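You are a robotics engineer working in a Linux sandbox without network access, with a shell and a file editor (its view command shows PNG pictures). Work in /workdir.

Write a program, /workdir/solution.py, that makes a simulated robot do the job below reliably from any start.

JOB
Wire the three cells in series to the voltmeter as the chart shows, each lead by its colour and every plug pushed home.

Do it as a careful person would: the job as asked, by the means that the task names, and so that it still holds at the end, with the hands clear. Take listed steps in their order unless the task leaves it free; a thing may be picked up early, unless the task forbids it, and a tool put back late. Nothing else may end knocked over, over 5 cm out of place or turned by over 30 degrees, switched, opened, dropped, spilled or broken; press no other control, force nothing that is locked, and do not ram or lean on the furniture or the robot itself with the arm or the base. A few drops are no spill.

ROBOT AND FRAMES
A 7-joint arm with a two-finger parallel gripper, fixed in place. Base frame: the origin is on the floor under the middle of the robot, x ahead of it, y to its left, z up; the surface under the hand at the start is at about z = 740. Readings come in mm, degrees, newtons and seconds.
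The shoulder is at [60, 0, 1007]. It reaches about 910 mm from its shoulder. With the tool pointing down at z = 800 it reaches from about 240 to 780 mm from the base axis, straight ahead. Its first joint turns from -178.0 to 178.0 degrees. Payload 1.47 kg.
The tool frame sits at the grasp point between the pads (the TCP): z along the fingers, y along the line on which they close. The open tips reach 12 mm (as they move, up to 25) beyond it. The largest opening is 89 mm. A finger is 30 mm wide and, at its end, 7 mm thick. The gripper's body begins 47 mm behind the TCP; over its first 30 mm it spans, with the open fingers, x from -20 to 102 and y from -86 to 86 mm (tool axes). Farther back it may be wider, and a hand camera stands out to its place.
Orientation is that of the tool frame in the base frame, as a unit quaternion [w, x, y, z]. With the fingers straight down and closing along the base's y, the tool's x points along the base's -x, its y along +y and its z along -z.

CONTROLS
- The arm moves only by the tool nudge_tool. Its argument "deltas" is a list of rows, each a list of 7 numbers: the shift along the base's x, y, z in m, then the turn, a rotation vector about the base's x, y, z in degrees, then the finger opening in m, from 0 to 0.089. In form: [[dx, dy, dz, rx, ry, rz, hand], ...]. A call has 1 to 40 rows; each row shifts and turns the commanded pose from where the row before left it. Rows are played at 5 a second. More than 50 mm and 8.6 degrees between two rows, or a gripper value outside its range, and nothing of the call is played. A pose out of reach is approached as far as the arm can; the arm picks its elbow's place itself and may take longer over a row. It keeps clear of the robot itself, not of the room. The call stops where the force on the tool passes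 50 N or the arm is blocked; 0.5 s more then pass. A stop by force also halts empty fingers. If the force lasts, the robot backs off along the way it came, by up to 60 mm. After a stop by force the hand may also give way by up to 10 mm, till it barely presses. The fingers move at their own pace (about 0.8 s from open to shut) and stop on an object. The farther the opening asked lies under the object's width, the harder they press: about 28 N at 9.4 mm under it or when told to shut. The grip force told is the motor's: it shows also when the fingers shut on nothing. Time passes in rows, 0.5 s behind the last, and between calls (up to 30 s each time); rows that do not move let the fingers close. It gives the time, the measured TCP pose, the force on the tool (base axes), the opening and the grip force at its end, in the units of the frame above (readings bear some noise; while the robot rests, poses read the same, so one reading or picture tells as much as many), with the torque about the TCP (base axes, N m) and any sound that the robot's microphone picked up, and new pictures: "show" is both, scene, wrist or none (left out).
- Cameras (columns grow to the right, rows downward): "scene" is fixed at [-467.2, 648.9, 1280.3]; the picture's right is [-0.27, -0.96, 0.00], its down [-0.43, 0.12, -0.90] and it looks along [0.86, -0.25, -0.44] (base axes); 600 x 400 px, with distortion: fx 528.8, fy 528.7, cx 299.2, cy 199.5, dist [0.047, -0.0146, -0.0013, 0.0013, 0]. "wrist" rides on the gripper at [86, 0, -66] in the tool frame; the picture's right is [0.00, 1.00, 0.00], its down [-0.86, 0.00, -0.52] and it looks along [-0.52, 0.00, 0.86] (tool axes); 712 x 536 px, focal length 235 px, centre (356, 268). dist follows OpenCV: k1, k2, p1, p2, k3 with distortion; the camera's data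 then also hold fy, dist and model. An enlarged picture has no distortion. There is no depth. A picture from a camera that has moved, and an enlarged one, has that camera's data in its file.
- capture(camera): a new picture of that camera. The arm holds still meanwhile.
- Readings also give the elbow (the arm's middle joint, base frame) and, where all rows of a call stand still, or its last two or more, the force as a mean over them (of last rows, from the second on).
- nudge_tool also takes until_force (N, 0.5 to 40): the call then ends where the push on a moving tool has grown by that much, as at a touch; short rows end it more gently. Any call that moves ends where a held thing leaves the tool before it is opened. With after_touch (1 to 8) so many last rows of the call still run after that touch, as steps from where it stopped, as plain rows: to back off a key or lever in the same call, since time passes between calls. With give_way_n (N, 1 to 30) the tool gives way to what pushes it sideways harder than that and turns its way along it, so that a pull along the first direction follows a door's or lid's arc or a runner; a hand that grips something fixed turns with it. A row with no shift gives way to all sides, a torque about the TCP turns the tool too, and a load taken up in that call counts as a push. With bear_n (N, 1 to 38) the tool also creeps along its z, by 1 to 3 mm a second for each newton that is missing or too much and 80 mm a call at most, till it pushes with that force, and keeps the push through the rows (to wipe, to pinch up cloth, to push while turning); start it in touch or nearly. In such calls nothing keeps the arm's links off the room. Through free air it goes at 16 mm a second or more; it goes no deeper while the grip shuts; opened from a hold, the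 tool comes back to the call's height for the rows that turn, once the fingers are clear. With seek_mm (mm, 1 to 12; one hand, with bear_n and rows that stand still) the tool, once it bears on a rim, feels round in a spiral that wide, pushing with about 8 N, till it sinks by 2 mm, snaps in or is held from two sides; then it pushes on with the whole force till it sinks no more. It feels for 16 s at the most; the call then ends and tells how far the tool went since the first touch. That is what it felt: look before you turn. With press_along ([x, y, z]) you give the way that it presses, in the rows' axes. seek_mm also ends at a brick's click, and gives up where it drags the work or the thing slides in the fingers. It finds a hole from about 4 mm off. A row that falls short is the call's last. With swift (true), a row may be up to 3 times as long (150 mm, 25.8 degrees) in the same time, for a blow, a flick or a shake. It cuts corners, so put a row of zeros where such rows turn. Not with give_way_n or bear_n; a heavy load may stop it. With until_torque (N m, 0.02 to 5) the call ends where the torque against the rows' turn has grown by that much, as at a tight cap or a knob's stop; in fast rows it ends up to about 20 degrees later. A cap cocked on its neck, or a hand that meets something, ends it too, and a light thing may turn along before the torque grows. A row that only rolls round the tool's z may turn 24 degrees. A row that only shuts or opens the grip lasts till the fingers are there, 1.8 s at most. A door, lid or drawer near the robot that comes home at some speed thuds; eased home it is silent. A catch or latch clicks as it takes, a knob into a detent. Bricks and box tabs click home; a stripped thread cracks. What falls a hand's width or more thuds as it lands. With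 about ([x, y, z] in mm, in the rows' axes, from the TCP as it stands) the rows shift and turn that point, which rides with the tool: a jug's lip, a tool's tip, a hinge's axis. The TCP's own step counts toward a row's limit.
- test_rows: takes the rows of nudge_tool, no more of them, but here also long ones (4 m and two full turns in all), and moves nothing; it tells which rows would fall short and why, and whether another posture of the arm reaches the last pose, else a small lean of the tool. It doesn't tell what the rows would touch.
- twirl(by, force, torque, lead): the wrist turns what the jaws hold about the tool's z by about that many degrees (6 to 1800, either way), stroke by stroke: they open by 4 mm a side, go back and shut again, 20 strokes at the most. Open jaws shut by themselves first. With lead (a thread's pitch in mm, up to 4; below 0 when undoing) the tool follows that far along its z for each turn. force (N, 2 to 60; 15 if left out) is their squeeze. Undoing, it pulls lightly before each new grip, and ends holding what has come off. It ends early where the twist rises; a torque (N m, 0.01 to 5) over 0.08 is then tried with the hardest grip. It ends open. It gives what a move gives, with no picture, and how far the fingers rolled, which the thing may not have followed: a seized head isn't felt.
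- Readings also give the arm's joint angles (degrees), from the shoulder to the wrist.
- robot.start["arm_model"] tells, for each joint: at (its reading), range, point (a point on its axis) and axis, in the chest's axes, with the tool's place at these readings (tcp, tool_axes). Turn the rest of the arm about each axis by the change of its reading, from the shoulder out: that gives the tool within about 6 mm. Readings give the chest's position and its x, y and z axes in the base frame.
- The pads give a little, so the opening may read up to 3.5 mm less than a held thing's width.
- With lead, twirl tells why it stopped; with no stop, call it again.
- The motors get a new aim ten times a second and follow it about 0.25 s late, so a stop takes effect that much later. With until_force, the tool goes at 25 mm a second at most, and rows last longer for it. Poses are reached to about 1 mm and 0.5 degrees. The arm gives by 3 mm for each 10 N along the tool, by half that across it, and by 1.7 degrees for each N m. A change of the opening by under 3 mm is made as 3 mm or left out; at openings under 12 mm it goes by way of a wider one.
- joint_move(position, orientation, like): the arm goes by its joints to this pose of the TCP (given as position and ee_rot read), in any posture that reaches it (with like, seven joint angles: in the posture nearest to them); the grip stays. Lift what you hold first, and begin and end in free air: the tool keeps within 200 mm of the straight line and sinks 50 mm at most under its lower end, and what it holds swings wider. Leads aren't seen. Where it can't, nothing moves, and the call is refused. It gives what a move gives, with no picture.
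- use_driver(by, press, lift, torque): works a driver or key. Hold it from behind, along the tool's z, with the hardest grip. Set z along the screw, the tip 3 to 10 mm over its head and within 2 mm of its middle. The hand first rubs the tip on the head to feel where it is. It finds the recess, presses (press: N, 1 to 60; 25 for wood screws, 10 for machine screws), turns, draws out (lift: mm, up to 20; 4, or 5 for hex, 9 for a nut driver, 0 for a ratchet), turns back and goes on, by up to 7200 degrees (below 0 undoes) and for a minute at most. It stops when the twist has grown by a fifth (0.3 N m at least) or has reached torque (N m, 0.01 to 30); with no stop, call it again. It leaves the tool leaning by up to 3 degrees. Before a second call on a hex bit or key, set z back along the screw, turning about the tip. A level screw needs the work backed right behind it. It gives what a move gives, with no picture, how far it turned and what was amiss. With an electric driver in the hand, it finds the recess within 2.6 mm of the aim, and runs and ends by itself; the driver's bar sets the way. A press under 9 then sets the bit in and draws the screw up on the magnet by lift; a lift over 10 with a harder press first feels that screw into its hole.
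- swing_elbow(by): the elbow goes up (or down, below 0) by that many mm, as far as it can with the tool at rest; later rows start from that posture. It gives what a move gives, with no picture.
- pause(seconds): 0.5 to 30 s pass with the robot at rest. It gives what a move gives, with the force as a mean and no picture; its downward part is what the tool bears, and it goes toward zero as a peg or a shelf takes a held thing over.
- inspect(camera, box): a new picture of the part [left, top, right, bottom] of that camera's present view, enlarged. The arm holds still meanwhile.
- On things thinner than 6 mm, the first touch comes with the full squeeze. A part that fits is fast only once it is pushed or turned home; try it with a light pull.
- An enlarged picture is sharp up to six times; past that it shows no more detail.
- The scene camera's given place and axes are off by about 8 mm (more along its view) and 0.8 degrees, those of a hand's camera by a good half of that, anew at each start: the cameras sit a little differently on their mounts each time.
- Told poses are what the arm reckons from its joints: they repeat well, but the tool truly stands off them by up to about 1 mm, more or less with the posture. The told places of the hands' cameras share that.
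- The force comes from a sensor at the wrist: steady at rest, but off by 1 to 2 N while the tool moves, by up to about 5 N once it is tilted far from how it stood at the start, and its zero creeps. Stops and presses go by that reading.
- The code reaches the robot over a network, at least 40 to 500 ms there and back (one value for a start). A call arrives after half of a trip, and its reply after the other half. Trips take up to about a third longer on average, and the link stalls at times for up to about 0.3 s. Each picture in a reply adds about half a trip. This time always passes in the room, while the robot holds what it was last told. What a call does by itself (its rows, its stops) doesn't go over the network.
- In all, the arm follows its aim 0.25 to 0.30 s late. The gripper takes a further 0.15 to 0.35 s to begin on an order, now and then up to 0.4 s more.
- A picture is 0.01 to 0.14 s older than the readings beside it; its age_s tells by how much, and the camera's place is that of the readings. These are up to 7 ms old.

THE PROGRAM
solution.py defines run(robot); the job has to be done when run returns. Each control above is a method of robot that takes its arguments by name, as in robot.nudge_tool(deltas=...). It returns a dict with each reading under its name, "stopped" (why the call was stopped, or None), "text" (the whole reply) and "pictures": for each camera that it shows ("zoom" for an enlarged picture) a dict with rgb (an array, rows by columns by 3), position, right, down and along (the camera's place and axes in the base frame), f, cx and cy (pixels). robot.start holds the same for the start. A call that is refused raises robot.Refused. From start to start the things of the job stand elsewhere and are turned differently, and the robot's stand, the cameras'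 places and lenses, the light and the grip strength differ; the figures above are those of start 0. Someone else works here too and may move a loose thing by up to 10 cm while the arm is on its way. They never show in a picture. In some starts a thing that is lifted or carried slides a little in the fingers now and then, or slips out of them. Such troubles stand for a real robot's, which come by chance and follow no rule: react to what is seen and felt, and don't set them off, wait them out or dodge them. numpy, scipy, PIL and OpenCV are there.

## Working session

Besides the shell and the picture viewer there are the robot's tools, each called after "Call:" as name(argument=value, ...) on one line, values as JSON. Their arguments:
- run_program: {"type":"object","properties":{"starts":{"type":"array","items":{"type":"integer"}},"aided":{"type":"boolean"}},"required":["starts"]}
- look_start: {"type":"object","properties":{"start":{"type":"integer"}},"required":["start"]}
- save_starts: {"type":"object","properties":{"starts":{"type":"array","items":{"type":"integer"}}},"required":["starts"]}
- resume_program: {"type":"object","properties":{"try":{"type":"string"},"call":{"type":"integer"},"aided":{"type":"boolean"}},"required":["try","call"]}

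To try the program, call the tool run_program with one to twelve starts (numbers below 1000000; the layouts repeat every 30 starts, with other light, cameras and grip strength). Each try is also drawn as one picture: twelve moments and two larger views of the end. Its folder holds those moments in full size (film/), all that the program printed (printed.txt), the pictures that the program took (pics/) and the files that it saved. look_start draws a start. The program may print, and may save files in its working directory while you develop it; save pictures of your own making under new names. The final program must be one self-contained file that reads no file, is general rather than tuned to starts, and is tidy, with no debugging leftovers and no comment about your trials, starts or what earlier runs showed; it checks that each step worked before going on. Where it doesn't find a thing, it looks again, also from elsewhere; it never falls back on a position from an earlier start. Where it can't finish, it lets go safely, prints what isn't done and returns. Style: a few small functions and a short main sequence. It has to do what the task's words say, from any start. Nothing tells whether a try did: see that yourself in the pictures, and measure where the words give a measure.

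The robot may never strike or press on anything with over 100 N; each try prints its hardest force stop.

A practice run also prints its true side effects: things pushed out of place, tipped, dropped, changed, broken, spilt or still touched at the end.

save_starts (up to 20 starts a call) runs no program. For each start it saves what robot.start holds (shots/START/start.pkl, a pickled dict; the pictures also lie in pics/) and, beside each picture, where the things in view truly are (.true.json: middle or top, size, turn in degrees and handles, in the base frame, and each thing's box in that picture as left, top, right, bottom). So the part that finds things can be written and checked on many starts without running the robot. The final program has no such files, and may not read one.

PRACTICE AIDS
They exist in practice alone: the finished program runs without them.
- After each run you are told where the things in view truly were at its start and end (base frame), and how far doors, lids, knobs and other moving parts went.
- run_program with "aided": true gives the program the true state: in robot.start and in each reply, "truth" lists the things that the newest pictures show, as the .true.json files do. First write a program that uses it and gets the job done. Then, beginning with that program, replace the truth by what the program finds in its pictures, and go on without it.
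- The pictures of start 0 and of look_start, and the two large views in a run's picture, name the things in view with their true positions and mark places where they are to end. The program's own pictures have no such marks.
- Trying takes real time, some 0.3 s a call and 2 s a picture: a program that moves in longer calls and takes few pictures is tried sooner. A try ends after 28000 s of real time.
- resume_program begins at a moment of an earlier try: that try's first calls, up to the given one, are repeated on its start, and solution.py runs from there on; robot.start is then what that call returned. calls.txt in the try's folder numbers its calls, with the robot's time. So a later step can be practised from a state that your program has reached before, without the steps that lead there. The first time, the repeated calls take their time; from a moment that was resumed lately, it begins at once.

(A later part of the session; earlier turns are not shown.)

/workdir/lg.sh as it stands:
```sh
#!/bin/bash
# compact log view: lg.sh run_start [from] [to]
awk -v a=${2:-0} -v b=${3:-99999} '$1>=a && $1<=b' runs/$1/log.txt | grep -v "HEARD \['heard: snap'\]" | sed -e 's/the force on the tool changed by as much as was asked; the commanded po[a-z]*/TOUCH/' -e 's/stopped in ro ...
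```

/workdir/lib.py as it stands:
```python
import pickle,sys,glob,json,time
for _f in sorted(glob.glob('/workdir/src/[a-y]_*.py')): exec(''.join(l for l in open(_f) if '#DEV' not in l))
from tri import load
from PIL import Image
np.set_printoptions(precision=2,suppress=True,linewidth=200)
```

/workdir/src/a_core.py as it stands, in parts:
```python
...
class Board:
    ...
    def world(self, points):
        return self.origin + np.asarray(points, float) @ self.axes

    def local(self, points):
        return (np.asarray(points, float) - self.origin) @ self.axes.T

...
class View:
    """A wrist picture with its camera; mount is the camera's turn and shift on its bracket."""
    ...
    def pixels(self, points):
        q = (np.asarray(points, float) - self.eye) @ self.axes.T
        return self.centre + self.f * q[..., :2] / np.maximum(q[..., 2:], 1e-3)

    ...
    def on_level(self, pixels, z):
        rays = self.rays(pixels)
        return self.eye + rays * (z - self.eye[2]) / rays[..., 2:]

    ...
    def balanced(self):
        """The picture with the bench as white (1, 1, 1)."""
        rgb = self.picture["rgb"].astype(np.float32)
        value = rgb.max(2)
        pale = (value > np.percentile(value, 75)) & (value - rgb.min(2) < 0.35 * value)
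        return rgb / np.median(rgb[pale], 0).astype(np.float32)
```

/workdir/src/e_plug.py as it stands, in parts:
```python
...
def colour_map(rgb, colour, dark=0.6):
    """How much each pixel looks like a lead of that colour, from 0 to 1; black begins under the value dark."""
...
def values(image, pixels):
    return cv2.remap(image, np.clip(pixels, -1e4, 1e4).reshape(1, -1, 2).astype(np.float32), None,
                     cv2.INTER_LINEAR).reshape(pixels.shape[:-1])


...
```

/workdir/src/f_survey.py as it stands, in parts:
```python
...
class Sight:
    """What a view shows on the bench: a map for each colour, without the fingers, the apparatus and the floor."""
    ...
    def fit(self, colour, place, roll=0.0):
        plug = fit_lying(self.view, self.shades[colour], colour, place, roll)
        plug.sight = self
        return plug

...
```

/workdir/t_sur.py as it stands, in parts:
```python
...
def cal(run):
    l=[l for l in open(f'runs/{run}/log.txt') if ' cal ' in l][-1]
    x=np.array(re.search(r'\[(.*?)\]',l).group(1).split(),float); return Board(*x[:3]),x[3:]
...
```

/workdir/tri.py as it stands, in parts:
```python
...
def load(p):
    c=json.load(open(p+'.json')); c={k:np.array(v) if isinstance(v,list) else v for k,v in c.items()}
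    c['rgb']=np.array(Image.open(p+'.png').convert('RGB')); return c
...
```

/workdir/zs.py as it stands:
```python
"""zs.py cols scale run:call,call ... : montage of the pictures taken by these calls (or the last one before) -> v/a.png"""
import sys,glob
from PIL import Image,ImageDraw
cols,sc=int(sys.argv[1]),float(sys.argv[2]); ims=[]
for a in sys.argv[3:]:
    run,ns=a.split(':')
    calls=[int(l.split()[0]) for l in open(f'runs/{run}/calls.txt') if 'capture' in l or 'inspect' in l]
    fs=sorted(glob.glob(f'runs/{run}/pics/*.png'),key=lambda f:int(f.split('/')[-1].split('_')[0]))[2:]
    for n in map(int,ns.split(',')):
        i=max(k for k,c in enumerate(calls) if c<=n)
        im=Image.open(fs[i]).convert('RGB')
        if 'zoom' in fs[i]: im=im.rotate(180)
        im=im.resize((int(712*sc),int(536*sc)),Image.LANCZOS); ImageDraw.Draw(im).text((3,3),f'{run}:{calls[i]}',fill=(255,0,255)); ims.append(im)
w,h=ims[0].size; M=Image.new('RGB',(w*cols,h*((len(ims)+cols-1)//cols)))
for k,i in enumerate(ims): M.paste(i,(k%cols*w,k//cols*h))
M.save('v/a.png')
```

```bash
cd /workdir && cat runs/018_start*/log.txt | grep -E "PATH|move" | cut -c1-160 | sort -k4,4 -s
```

```text
 36   100s PATH A (12,-49,57;-161,7) (15,-71,9;-88,73) (32,-73,7;-173,90) (34,-75,7;176,90)
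 72   258s PATH A (8,-53,61;-140,5) (11,-87,11;-111,70) (23,-92,10;-162,90) (29,-91,7;-175,90)
 35    92s PATH A (9,-53,58;-161,7) (14,-81,10;-97,72) (19,-87,9;-160,90) (34,-84,7;-177,90)
 71   257s PATH A (5,-52,62;-149,6) (8,-88,11;-115,70) (10,-96,8;-160,90) (27,-92,7;-176,91)
 36   104s PATH A (-10,-52,58;160,6) (-15,-81,10;99,72) (0,-84,7;0,90) (0,-84,7;-2,90)
 72   270s PATH A (-9,-54,59;161,6) (-14,-79,10;96,72) (0,-82,7;0,90) (0,-82,7;-2,90)
 45   138s PATH B (-14,-50,58;-149,8) (8,-68,12;-113,71) (14,-77,7;-148,90) (25,-71,7;-154,90)
 81   297s PATH B (-16,-51,61;-139,7) (13,-78,12;-98,67) (18,-85,7;-148,90) (30,-79,9;-152,93)
 44   133s PATH B (-19,-43,60;-154,8) (10,-74,12;-114,70) (17,-84,7;-148,90) (17,-84,7;-143,90)
 80   297s PATH B (-21,-52,61;-148,8) (6,-77,12;-107,67) (13,-88,7;-150,90) (13,-87,7;-144,90)
 45   145s PATH B (-34,-53,58;161,5) (-14,-78,10;130,72) (-13,-81,7;48,90) (-5,-81,7;-2,90)
 81   310s PATH B (-34,-53,58;161,5) (-14,-78,10;127,73) (-12,-81,7;51,90) (-6,-78,7;-1,90)
 54   178s PATH C (-45,-84,61;-143,10) (-9,-82,11;-118,70) (-4,-94,7;36,90) (-5,-94,7;-105,90)
 90   336s PATH C (-48,-83,62;-137,9) (-9,-83,12;-112,69) (0,-95,7;-4,90) (0,-95,7;-102,90)
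 53   174s PATH C (-49,-86,62;-149,10) (-9,-85,11;-121,70) (-6,-98,7;48,90) (-6,-98,7;-116,90)
 89   338s PATH C (-54,-83,62;-146,10) (-12,-85,12;-118,68) (-7,-98,7;48,90) (-7,-98,7;-123,90)
 54   186s PATH C (-66,-86,57;161,4) (-29,-91,9;156,73) (-26,-93,7;-134,90) (-23,-84,7;9,90)
 90   351s PATH C (-66,-86,57;161,4) (-30,-91,9;157,73) (-27,-93,7;-133,90) (-24,-84,7;9,90)
 63   218s PATH D (-24,-50,62;-139,7) (19,-96,12;-99,67) (25,-105,7;-173,90) (25,-105,7;-166,90)
 99   377s PATH D (-26,-51,62;-137,7) (17,-98,12;-101,67) (23,-107,7;-152,90) (23,-107,7;164,90)
 62   216s PATH D (-27,-51,62;-148,8) (15,-98,12;-102,67) (22,-107,7;-167,90) (22,-107,7;173,90)
 98   380s PATH D (-31,-50,62;-145,8) (10,-97,12;-107,67) (17,-106,7;-168,90) (17,-106,7;146,90)
 63   229s PATH D (-43,-52,58;161,5) (-10,-98,10;128,73) (-8,-99,7;45,90) (-2,-96,7;-1,90)
 99   393s PATH D (-42,-52,58;161,5) (-11,-97,10;125,73) (-9,-100,7;49,90) (-3,-97,7;-1,90)
```

```bash
cd /workdir && python3 zs.py 4 0.6 018_start11:34,43,52,61 018_start24:33,42,51,60 018_start26:34,43,52,61; sed -n 28,38p runs/018_start11/calls.txt | cut -c1-100
```

```text
28 73.0 s nudge_tool
29 78.3 s nudge_tool
30 78.5 s capture
31 87.1 s nudge_tool
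32 87.3 s capture
33 95.7 s nudge_tool
34 95.9 s capture
35 99.8 s nudge_tool
36 100.1 s capture
37 106.5 s nudge_tool
38 118.0 s nudge_tool
```

View /workdir/v/a.png

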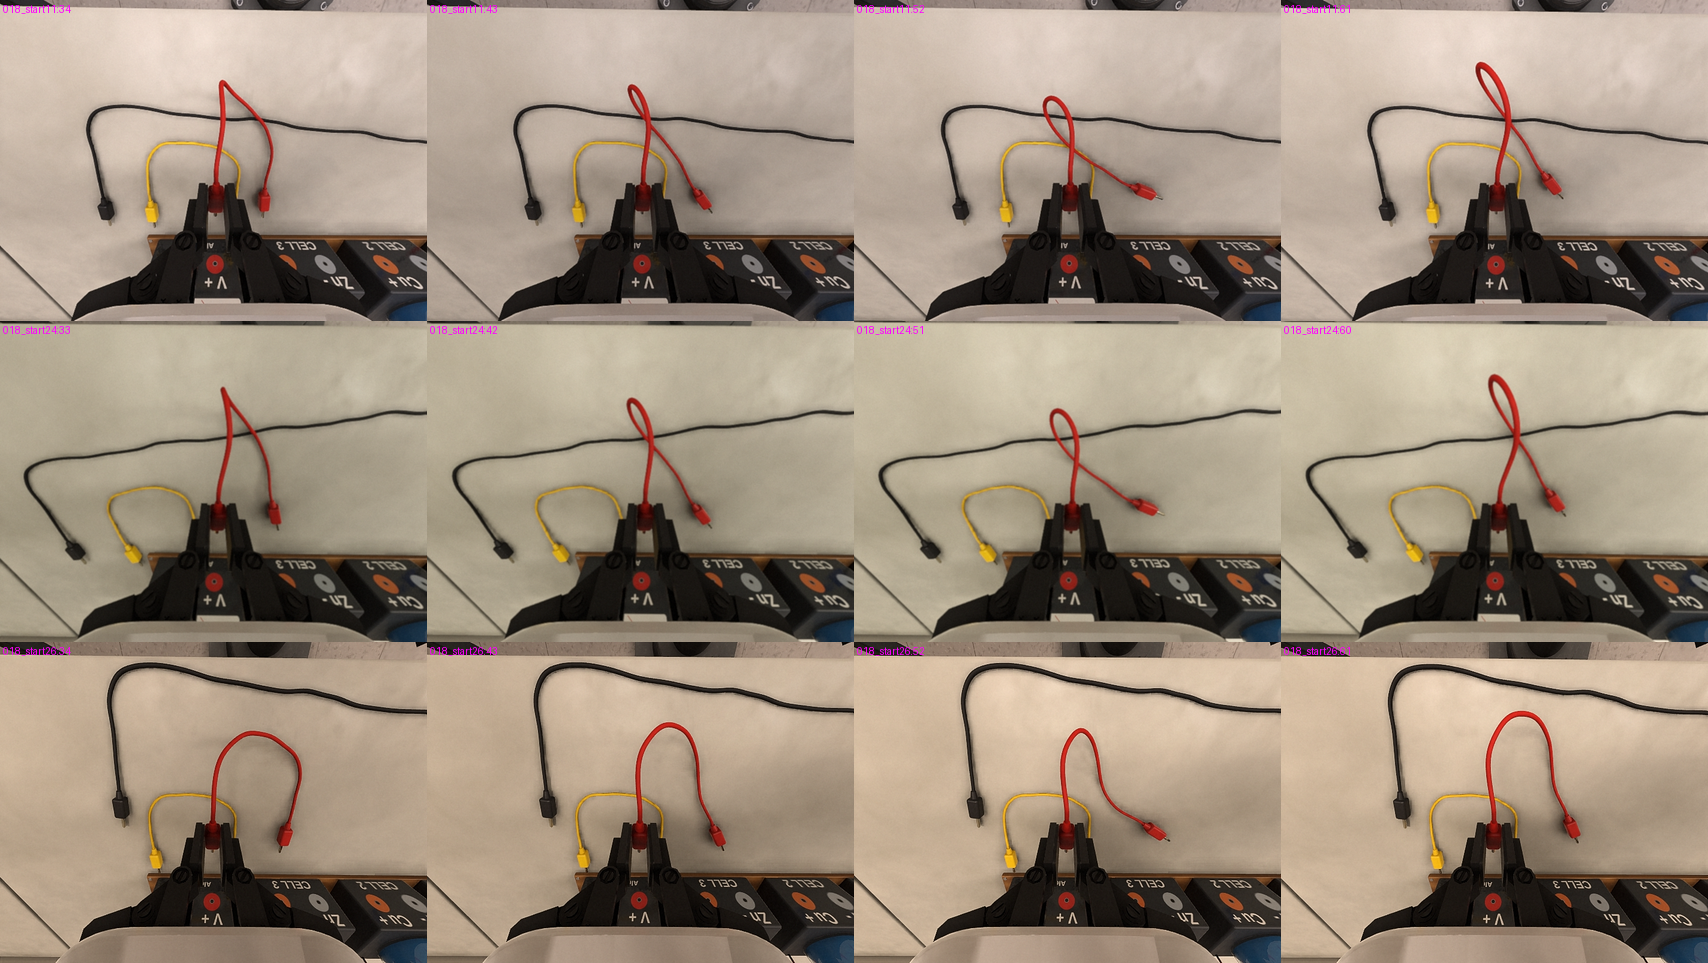

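```bash
cd /workdir && W=190 ./lg.sh 015_start6 | tail -42 | grep -v -E "GAP|opts"; echo; grep -n -E "force on|passes|50" runs/015_start5/calls.txt | head; grep -E "move" runs/015_start5/log.txt | grep -v "changed by as much" | cut -c1-220
```

```text
394 936s SURVEY 2 1 bla(517,-54,10) 0.79
394 936s TASK black [517. -54.] cord side 1 -> COM clear cost 5.27 grip 0.27
395 940s swing like [6 19 1 86 3 73 126] got [6 19 1 86 3 73 125] 
399 948s grip 2.70 [0.4, 0.8, 0.0] [-0.3 1. -0.1]
400 950s LAY [500. -190. 29.] 15.66
406 970s swing like [63 5 0 101 0 74 18] got [58 6 5 101 -1 74 18] 
408 972s swing like [47 1 0 106 0 73 2] got [49 1 -2 106 0 73 2] 
410 973s swing like [30 4 0 103 0 73 -15] got [39 4 -9 103 1 74 -15] 
412 975s swing like [15 16 0 87 0 77 -30] got [15 16 0 87 0 77 -30] 
414 977s swing like [63 5 0 101 0 74 18] got [60 6 3 101 0 74 18] 
416 978s swing like [47 1 0 106 0 73 2] got [50 1 -4 107 0 73 2] 
418 980s swing like [30 4 0 103 0 73 -15] got [41 4 -11 103 1 73 -15] 
420 982s swing like [15 16 0 87 0 77 -30] got [14 16 0 87 0 77 -30] 
422 985s swing like [63 5 0 101 0 74 18] got [60 6 3 101 0 74 18] 
424 988s swing like [47 1 0 106 0 73 2] got [50 1 -3 106 0 73 2] 
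426 989s swing like [30 4 0 103 0 73 -15] got [40 4 -10 103 1 74 -15] 
428 991s swing like [15 16 0 87 0 77 -30] got [15 16 0 88 0 77 -30] 

50:50 122.9 s nudge_tool
150:150 346.6 s nudge_tool
152:152 350.8 s nudge_tool
220:220 500.4 s nudge_tool
221:221 500.5 s inspect
222:222 502.8 s nudge_tool
223:223 505.0 s nudge_tool
224:224 506.9 s nudge_tool
250:250 590.3 s nudge_tool
272:272 650.6 s nudge_tool
```

```bash
cd /workdir && W=200 ./lg.sh 015_start6 330 394 | grep -v -E "GAP|swing"; echo; grep -E " move " runs/015_start5/log.txt | sed -E 's/.*left//' | awk '{print}' | cut -c1-90 | head -40 >/dev/null; grep -E "push|again|poke" runs/015_start5/log.txt | cut -c1-120 | tail -22
```

```text
330 784s hole Zn2 -0.14 -0.81 0.74
331 785s aim [-0.2 5.5 0.4]
332 788s move row 9: TOUCH left [3.5 2.6 0. ] F [1.6, 2.1, -0.3] J [41 22 9 120 -8 27 -170] o 14.10 
332 788s poke [-0.1 -7.1 0.1] [-0.4 2.6 -0.3]
333 791s move row 12: TOUCH left [13.8 13.5 0.2] F [-0.1, -0.4, 0.5] J [41 24 9 117 -9 30 -170] o 14.10 
333 791s push 22 [141. -26.1 72.7] [0.2 -0.4 0.5] True
340 808s SURVEY 2 2 bla(-92,-71,10) 0.68 bla(559,24,10) 0.65
340 808s opts Zn1:s-0.1 Zn1:t+3.9 COM:k+5.4 COM:t-inf COM:s+inf
340 808s TASK black [-92. -71.] side -1 -> Zn1 seat cost 0.13 grip 0.09
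343 815s hover 0.69 roll 0 [-1.5 2.3 0. ] -0.56 <-1.8,1.2,0,1> clutter 0.00
346 821s grip 14.10 [0.1, 0.1, 0.6] [0.1 0.2 -0.7]
349 829s held black edge -1.8 pin 3.3 fill 61 fit 0.85 p -0.8 reach 0.0 y 1.3 z 0.2 true [1.7 0.1 0.9] (-45.0, 70) o 14.10 J [61 17 6 118 0 49 -159]
351 833s hole Zn1 -0.60 -0.64 0.74
352 835s aim [0.5 6.7 -0. ]
353 837s move row 10: TOUCH left [2.7 4.2 0.2] F [2.0, 1.8, -0.5] J [65 25 -1 117 -11 24 -152] o 14.10 
353 837s poke [-0.6 -6.5 -0.3] [0.1 2.7 -0.5]
354 840s move row 12: TOUCH left [14.1 13.8 0. ] F [-0.6, -3.0, 1.4] J [64 27 0 114 -11 26 -152] o 14.10 
354 840s push 22 [1. -27.7 68.9] [1.7 -2.5 1.4] True
361 857s SURVEY 2 1 bla(560,24,10) 0.69
361 857s opts COM:k+5.4 COM:t-inf COM:s+inf
361 857s TASK black [560. 24.] cord side 1 -> COM clear cost 5.38 grip 0.37
366 871s grip 2.10 [0.4, 0.1, 0.5] [-0.3 -0.5 -0.3]
367 873s LAY [520. -140. 29.] 10.18
376 897s SURVEY 2 1 bla(517,-54,10) 0.78
376 897s opts COM:s+2.6 COM:k+5.3 COM:t-inf
376 897s TASK black [517. -54.] side 1 -> COM seat cost 2.58 grip 0.00
379 903s hover 0.46 roll 45 [0.5 1.7 2.9] 4.76 <0.7,2.6,1,5> clutter 0.00
385 917s SURVEY 2 1 bla(516,-54,10) 0.79
385 917s opts COM:s+5.1 COM:k+5.3 COM:t-inf
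385 917s TASK black [516. -54.] side 1 -> COM seat cost 5.08 grip 0.00
388 923s hover 0.54 roll 45 [-1.2 0.8 2.9] -0.12 <-1.1,2.3,2,-1> clutter 0.00
394 936s SURVEY 2 1 bla(517,-54,10) 0.79
394 936s opts COM:k+5.3 COM:s+7.6 COM:t-inf
394 936s TASK black [517. -54.] cord side 1 -> COM clear cost 5.27 grip 0.27

 47   113s poke [  1.  -11.4   0.6] [-0.2 -2.6  0.7]
 48   115s push 22 [435.1 -25.9  70.6] [-0.1 -0.2 -1.4] True
 72   165s poke [ 0.4 -9.   0.6] [-0.9  3.  -1.8]
 73   168s push 22 [333.9 -25.5  71.3] [-0.4 -0.4 -1.5] True
 93   220s poke [-0.2 -7.7  1.1] [-0.   2.8 -1.9]
 94   224s push 22 [279.7 -24.9  72.7] [ 0.2 -0.8 -1.9] True
187   430s poke [-0.5 -0.8  0.2] [-0.4  0.1 -0.9]
194   442s poke [ 1.  -0.4  1.4] [ 0.2 -0.8 -0.4]
201   456s poke [ 0.4 -0.3 -0.3] [ 0.1 -0.2 -0.7]
208   468s poke [ 0.7 -0.9  3.1] [ 0.  -0.3 -0.6]
231   521s poke [  0.1 -10.8   0.7] [-0.8 -2.1 -1.5]
232   524s push 22 [193.5 -28.   71.5] [-0.3 -2.6 -0.7] True
269   640s poke [  0.3 -11.    1. ] [-1.  -2.4 -1.4]
270   643s push 22 [ 53.9 -24.9  72.5] [-0.7 -2.7 -1. ] True
290   687s poke [-0.4 -8.   0.2] [ 0.3  3.1 -1.4]
291   690s push 22 [139.7 -26.2  70.7] [ 1.8 -2.5  0.5] True
326   774s poke [ 0.9 -9.7  2. ] [-2.5 -5.1  0.1]
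327   777s push 22 [489.2 -22.6  68.8] [-2.  -1.8 -2.2] True
406   972s again Cu2 [193.4 -27.8  68.3] False
423  1005s again Cu2 [193.8 -28.   67.6] False
```

```bash
cd /workdir && python3 zs.py 3 0.7 015_start6:379,388 015_start6:343
```

```text
(no output)
```

View /workdir/v/a.png

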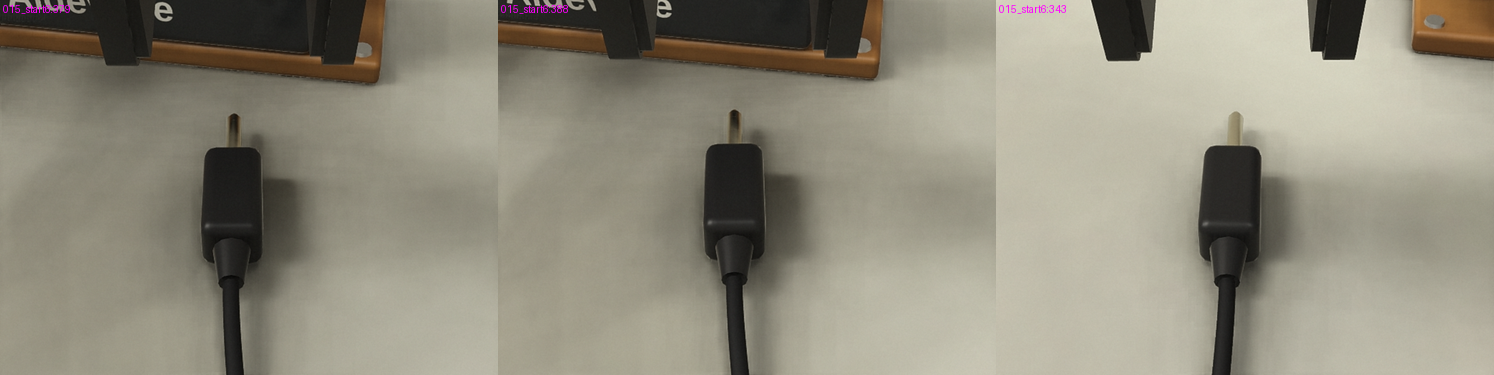

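```bash
cd /workdir && cat t_b4.py t_sur.py | head -70; ls runs/015_start6/pics | sed -n 20,26p
```

```text
from t_sur import *
import lib,os
from multiprocessing import Pool
def truth(s):
    T={}
    for cam in ('scene','wrist'):
        for t in json.load(open(f'shots/{s}/pics/000_{cam}.true.json'))['things']:
            if t['name']=='black banana plug': T[tuple(t['centre'])]=t
    return list(T.values())
def job(a):
    run,dark,ramp=a
    lib.DARK,lib.RAMP=dark,ramp
    b,m=cal(run); out=[]
    fs=sorted(glob.glob(f'runs/{run}/pics/*_wrist.png'))[6:8]
    for f in fs:
        v=View(load(f[:-4]),m); s=Sight(v,b,set()); u=int(b.local(v.eye)[0])
        grid=b.world(np.stack(np.meshgrid(np.arange(u-300,u+300),np.arange(BENCH_EDGE,200),7),-1)[:,:,0])
        for p in s.plugs('black',grid):
            t=min(truth(int(run.split('start')[1])),key=lambda t:np.linalg.norm(t['centre']-p.middle))
            d=np.linalg.norm(t['centre']-p.middle)
            out.append(f"{p.fit:.2f}/{d:.0f}/{wrap(p.yaw-t['yaw']-90):.0f}" if d<15 else f"[{p.fit:.2f}@{b.local(p.middle)[:2].round()}]")
    return run[4:]+' '+' '.join(out)
runs=sorted(os.path.basename(r) for r in glob.glob('runs/014*'))
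for dark,ramp in eval(sys.argv[1]):
    print(dark,ramp); print('\n'.join(Pool(2).map(job,[(r,dark,ramp) for r in runs])))
from lib import *
import re
def cal(run):
    l=[l for l in open(f'runs/{run}/log.txt') if ' cal ' in l][-1]
    x=np.array(re.search(r'\[(.*?)\]',l).group(1).split(),float); return Board(*x[:3]),x[3:]
if __name__=='__main__':
    run=sys.argv[1]; b,m=cal(run); ims=[]
    for n in sys.argv[2:]:
        v=View(load(f'runs/{run}/pics/{n}_wrist'),m); s=Sight(v,b,set()); u=int(b.local(v.eye)[0])
        grid=b.world(np.stack(np.meshgrid(np.arange(u-300,u+300),np.arange(BENCH_EDGE,120),7),-1)[:,:,0])
        print(n,[(p.colour[:3],*b.local(p.middle)[:2].astype(int).tolist(),round(float(p.fit),2)) for c in CHART for p in s.plugs(c,grid)])
        ims.append(np.hstack([v.picture['rgb'],(np.dstack([s.shades['black']]*3)*255).astype(np.uint8)])[:330])
    Image.fromarray(np.vstack(ims)).save('v/a.png')
022_wrist.png
026_zoom.json
026_zoom.png
042_wrist.json
042_wrist.png
044_wrist.json
044_wrist.png
```

```bash
cd /workdir && cat > t_hb.py <<'EOF'
from t_sur import *
import os
from multiprocessing import Pool
def pic(run,n):
    calls=[int(l.split()[0]) for l in open(f'runs/{run}/calls.txt') if 'capture' in l or 'inspect' in l]
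    fs=sorted(glob.glob(f'runs/{run}/pics/*.png'),key=lambda f:int(f.split('/')[-1].split('_')[0]))[2:]
    return fs[calls.index(n)]
def job(a):
    run,n,uv=a; b,m=cal(run); v=View(load(pic(run,n)[:-4]),m); rgb=v.balanced()
    around=np.ones((int(15*v.f/b.local(v.eye)[2])*2+1,)*2)
    light=np.maximum(cv2.morphologyEx(cv2.blur(rgb.max(2),(3,3)),cv2.MORPH_CLOSE,around),0.2)
    s=Sight(v,b,set()); free=np.ones_like(light); out=[]
    mid=v.on_level(np.array(rgb.shape[1::-1])/2+[0,10],747)
    for d in (0.7,0.6,0.5,0.42):
        s.shades['black']=colour_map(rgb/light[...,None],'black',d)
        p=max((s.fit('black',mid,r) for r in (0,45)),key=lambda p:p.fit); out.append(p)
    ref=max(out,key=lambda p:p.fit)
    val=values((rgb/light[...,None]).max(2),v.pixels(ref.world([(x,y,7) for x in (-12,-6,0,5) for y in (-3,0,3)])))
    return f"{run[:3]}_{run[9:]}:{n} val {val.min():.2f}-{val.max():.2f} "+' | '.join(f"{p.fit:.2f} r{p.roll} {((p.middle-ref.middle)@ref.axes.T)[0]:.1f},{((p.middle-ref.middle)@ref.axes.T)[1]:.1f}" for p in out)
jobs=[]
for run in sorted(os.path.basename(r) for r in glob.glob('runs/01[345]*')):
    black=False
    for l in open(f'runs/{run}/log.txt'):
        if ' TASK ' in l: black='black' in l
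        if ' hover ' in l and black: jobs.append((run,int(l.split()[0]),0))
print('\n'.join(Pool(2).map(job,jobs)))
EOF
python3 t_hb.py
```

```text
013_0:25 val 0.23-0.25 0.50 r0 8.2,0.2 | 0.82 r0 -0.6,0.2 | 0.88 r0 0.0,0.0 | 0.80 r0 -0.2,-0.1
013_0:46 val 0.22-0.25 0.70 r0 0.3,0.1 | 0.56 r0 8.6,0.9 | 0.58 r0 8.8,0.4 | 0.77 r0 0.0,0.0
013_1:42 val 0.21-0.24 0.67 r0 0.1,0.0 | 0.77 r0 0.0,-0.1 | 0.85 r0 0.0,0.0 | 0.83 r0 0.0,-0.0
013_1:91 val 0.19-0.23 0.63 r45 -15.4,-2.5 | 0.60 r45 -13.6,-2.1 | 0.85 r0 0.0,0.0 | 0.61 r0 4.9,0.8
013_14:42 val 0.20-0.26 0.37 r45 -9.8,9.2 | 0.39 r0 -7.6,0.8 | 0.68 r0 0.0,0.0 | 0.42 r45 -11.3,-2.1
013_14:53 val 0.20-0.28 0.38 r0 -4.7,11.5 | 0.54 r0 0.0,-0.3 | 0.70 r0 0.0,0.0 | 0.47 r0 -11.9,0.7
013_3:21 val 0.15-0.75 0.65 r45 0.0,0.0 | 0.65 r45 1.6,-0.1 | 0.63 r0 11.5,-0.8 | 0.64 r0 11.3,-0.9
013_3:247 val 0.19-0.23 0.47 r0 6.8,0.5 | 0.76 r0 0.0,0.0 | 0.63 r0 5.6,0.0 | 0.63 r0 5.7,-0.1
013_4:27 val 0.19-0.22 0.68 r0 -0.6,0.2 | 0.74 r0 0.1,-0.3 | 0.84 r0 -0.1,-0.2 | 0.85 r0 0.0,0.0
013_4:55 val 0.22-0.25 0.63 r45 -5.0,-1.5 | 0.78 r0 -0.5,0.3 | 0.86 r0 0.0,0.0 | 0.83 r0 -1.0,0.1
013_8:42 val 0.22-0.25 0.66 r0 -0.2,0.0 | 0.78 r0 -0.0,0.3 | 0.86 r0 0.0,0.0 | 0.80 r0 -0.2,-0.0
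013_8:63 val 0.18-0.24 0.56 r45 -9.0,-3.1 | 0.67 r0 0.0,0.0 | 0.62 r0 3.8,-0.9 | 0.59 r0 4.3,-0.5
014_1:21 val 0.21-0.23 0.61 r45 -5.8,-2.0 | 0.75 r0 0.2,0.0 | 0.84 r0 0.0,0.0 | 0.82 r0 0.0,-0.1
014_1:42 val 0.21-0.24 0.62 r45 -13.2,-2.3 | 0.74 r0 0.1,-0.5 | 0.85 r0 0.0,0.0 | 0.81 r0 -0.1,0.0
014_14:335 val 0.19-0.22 0.63 r45 -12.2,-3.1 | 0.70 r45 -12.5,-2.1 | 0.55 r0 -8.4,-0.6 | 0.77 r0 0.0,0.0
014_14:429 val 0.18-0.22 0.64 r45 -4.2,-1.9 | 0.75 r0 -1.6,-0.0 | 0.77 r0 0.0,0.0 | 0.75 r0 0.1,0.1
014_14:445 val 0.20-0.33 0.45 r0 -8.0,-5.5 | 0.67 r45 -3.0,-2.0 | 0.79 r0 0.0,0.0 | 0.77 r0 -0.0,0.2
014_14:464 val 0.20-0.32 0.67 r0 -0.3,-0.2 | 0.71 r0 -0.2,-0.2 | 0.78 r0 0.0,0.0 | 0.76 r0 -0.0,0.2
014_2:24 val 0.22-0.28 0.49 r0 -11.5,0.2 | 0.85 r0 -0.3,0.0 | 0.88 r0 0.0,0.0 | 0.78 r0 -0.2,-0.2
014_2:200 val 0.19-0.23 0.65 r45 -12.4,-2.2 | 0.61 r0 7.6,-0.4 | 0.65 r0 6.4,-0.2 | 0.81 r0 0.0,0.0
014_23:21 val 0.21-0.24 0.71 r0 0.2,-0.1 | 0.79 r0 -0.2,-0.1 | 0.86 r0 0.0,0.0 | 0.62 r0 5.5,0.2
014_23:221 val 0.22-0.24 0.44 r0 6.9,-0.2 | 0.77 r0 0.5,-0.2 | 0.82 r0 1.6,0.0 | 0.82 r0 0.0,0.0
014_25:21 val 0.18-0.22 0.48 r0 5.7,0.9 | 0.77 r0 0.2,0.6 | 0.88 r0 0.0,0.0 | 0.82 r0 0.7,0.4
014_25:42 val 0.20-0.21 0.62 r45 -3.9,-1.5 | 0.58 r0 7.6,0.1 | 0.65 r0 -8.0,-0.4 | 0.85 r0 0.0,0.0
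014_27:21 val 0.20-0.25 0.73 r0 0.0,0.0 | 0.63 r0 5.4,0.2 | 0.37 r45 9.0,-2.3 | 0.43 r0 14.3,-2.1
014_27:49 val 0.22-0.24 0.60 r45 -2.7,0.2 | 0.85 r0 0.0,0.0 | 0.59 r0 9.0,0.1 | 0.34 r0 10.8,-3.8
014_3:216 val 0.20-0.24 0.66 r45 -5.2,-1.8 | 0.56 r0 6.8,0.2 | 0.86 r0 0.0,0.0 | 0.84 r0 0.1,-0.0
014_4:21 val 0.24-0.26 0.64 r45 -4.6,-1.7 | 0.81 r0 -0.5,0.0 | 0.87 r0 0.0,0.0 | 0.77 r0 -0.7,0.1
014_4:42 val 0.20-0.22 0.56 r0 4.2,0.3 | 0.66 r45 -4.7,-2.0 | 0.86 r0 0.0,0.0 | 0.84 r0 -0.1,0.1
014_5:192 val 0.20-0.22 0.48 r0 10.1,-0.5 | 0.54 r0 -19.5,-3.2 | 0.82 r0 0.0,0.0 | 0.79 r0 0.3,0.1
014_5:287 val 0.19-0.30 0.61 r45 -6.8,0.2 | 0.64 r45 0.0,0.0 | 0.59 r0 -17.9,-3.0 | 0.59 r0 -17.4,-2.8
014_6:26 val 0.16-0.85 0.65 r45 0.0,0.0 | 0.53 r0 10.7,-0.5 | 0.60 r0 10.5,-0.5 | 0.60 r0 10.3,-0.1
015_1:219 val 0.20-0.23 0.61 r45 -5.2,-1.7 | 0.63 r45 -4.1,-1.7 | 0.83 r0 0.0,0.0 | 0.83 r0 -0.0,0.0
015_1:247 val 0.19-0.22 0.65 r45 -4.4,-1.8 | 0.63 r45 -4.8,-2.7 | 0.64 r0 -7.8,-0.4 | 0.84 r0 0.0,0.0
015_14:236 val 0.19-0.23 0.49 r0 5.9,0.0 | 0.66 r45 -2.5,-1.7 | 0.80 r0 0.2,-0.0 | 0.80 r0 0.0,0.0
015_14:272 val 0.20-0.65 0.57 r45 -18.1,-3.5 | 0.48 r0 4.1,0.2 | 0.63 r0 -12.3,-0.6 | 0.66 r0 0.0,0.0
015_19:199 val 0.22-0.23 0.52 r0 -7.8,-1.4 | 0.83 r0 0.0,0.0 | 0.67 r0 5.8,-0.1 | 0.82 r0 -0.1,-0.2
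015_19:230 val 0.24-0.27 0.63 r45 -4.2,-1.6 | 0.59 r45 -4.5,-1.2 | 0.80 r0 0.0,0.0 | 0.72 r0 0.1,0.0
015_19:256 val 0.22-0.24 0.71 r0 0.3,0.1 | 0.57 r0 8.1,-0.2 | 0.64 r0 6.6,-0.1 | 0.79 r0 0.0,0.0
015_22:190 val 0.16-0.69 0.70 r45 0.0,0.0 | 0.66 r45 -0.6,0.2 | 0.66 r0 -4.8,-0.5 | 0.66 r0 8.7,-0.5
015_22:218 val 0.19-0.23 0.60 r0 1.8,0.2 | 0.69 r0 1.5,0.2 | 0.79 r0 0.0,0.0 | 0.73 r0 -1.0,-0.2
015_27:21 val 0.20-0.25 0.63 r45 -11.7,-1.3 | 0.60 r0 5.6,-0.1 | 0.43 r45 -12.2,-1.8 | 0.75 r0 0.0,0.0
015_27:252 val 0.22-0.24 0.77 r0 0.1,-0.0 | 0.86 r0 0.0,0.0 | 0.67 r0 5.4,0.0 | 0.78 r0 -0.3,0.1
015_3:275 val 0.17-0.23 0.50 r0 7.0,0.1 | 0.59 r45 -13.2,-2.0 | 0.60 r0 7.3,-0.2 | 0.85 r0 0.0,0.0
015_3:311 val 0.19-0.23 0.46 r0 6.0,0.5 | 0.53 r45 -13.1,-2.4 | 0.63 r45 -3.6,-1.9 | 0.83 r0 0.0,0.0
015_5:316 val 0.19-0.25 0.62 r45 -5.1,1.3 | 0.65 r0 0.0,0.0 | 0.60 r0 -16.5,-0.5 | 0.60 r0 -15.3,-0.9
015_6:343 val 0.21-0.24 0.51 r0 5.5,0.2 | 0.67 r45 -4.1,-1.9 | 0.84 r0 0.0,0.0 | 0.80 r0 -0.4,0.1
015_6:379 val 0.18-0.83 0.50 r0 0.6,-0.1 | 0.51 r0 0.5,0.0 | 0.57 r0 0.0,0.0 | 0.56 r0 -0.7,0.6
015_6:388 val 0.20-0.24 0.52 r0 2.9,0.1 | 0.53 r0 2.8,0.1 | 0.68 r0 0.0,0.0 | 0.58 r0 3.0,1.0
```

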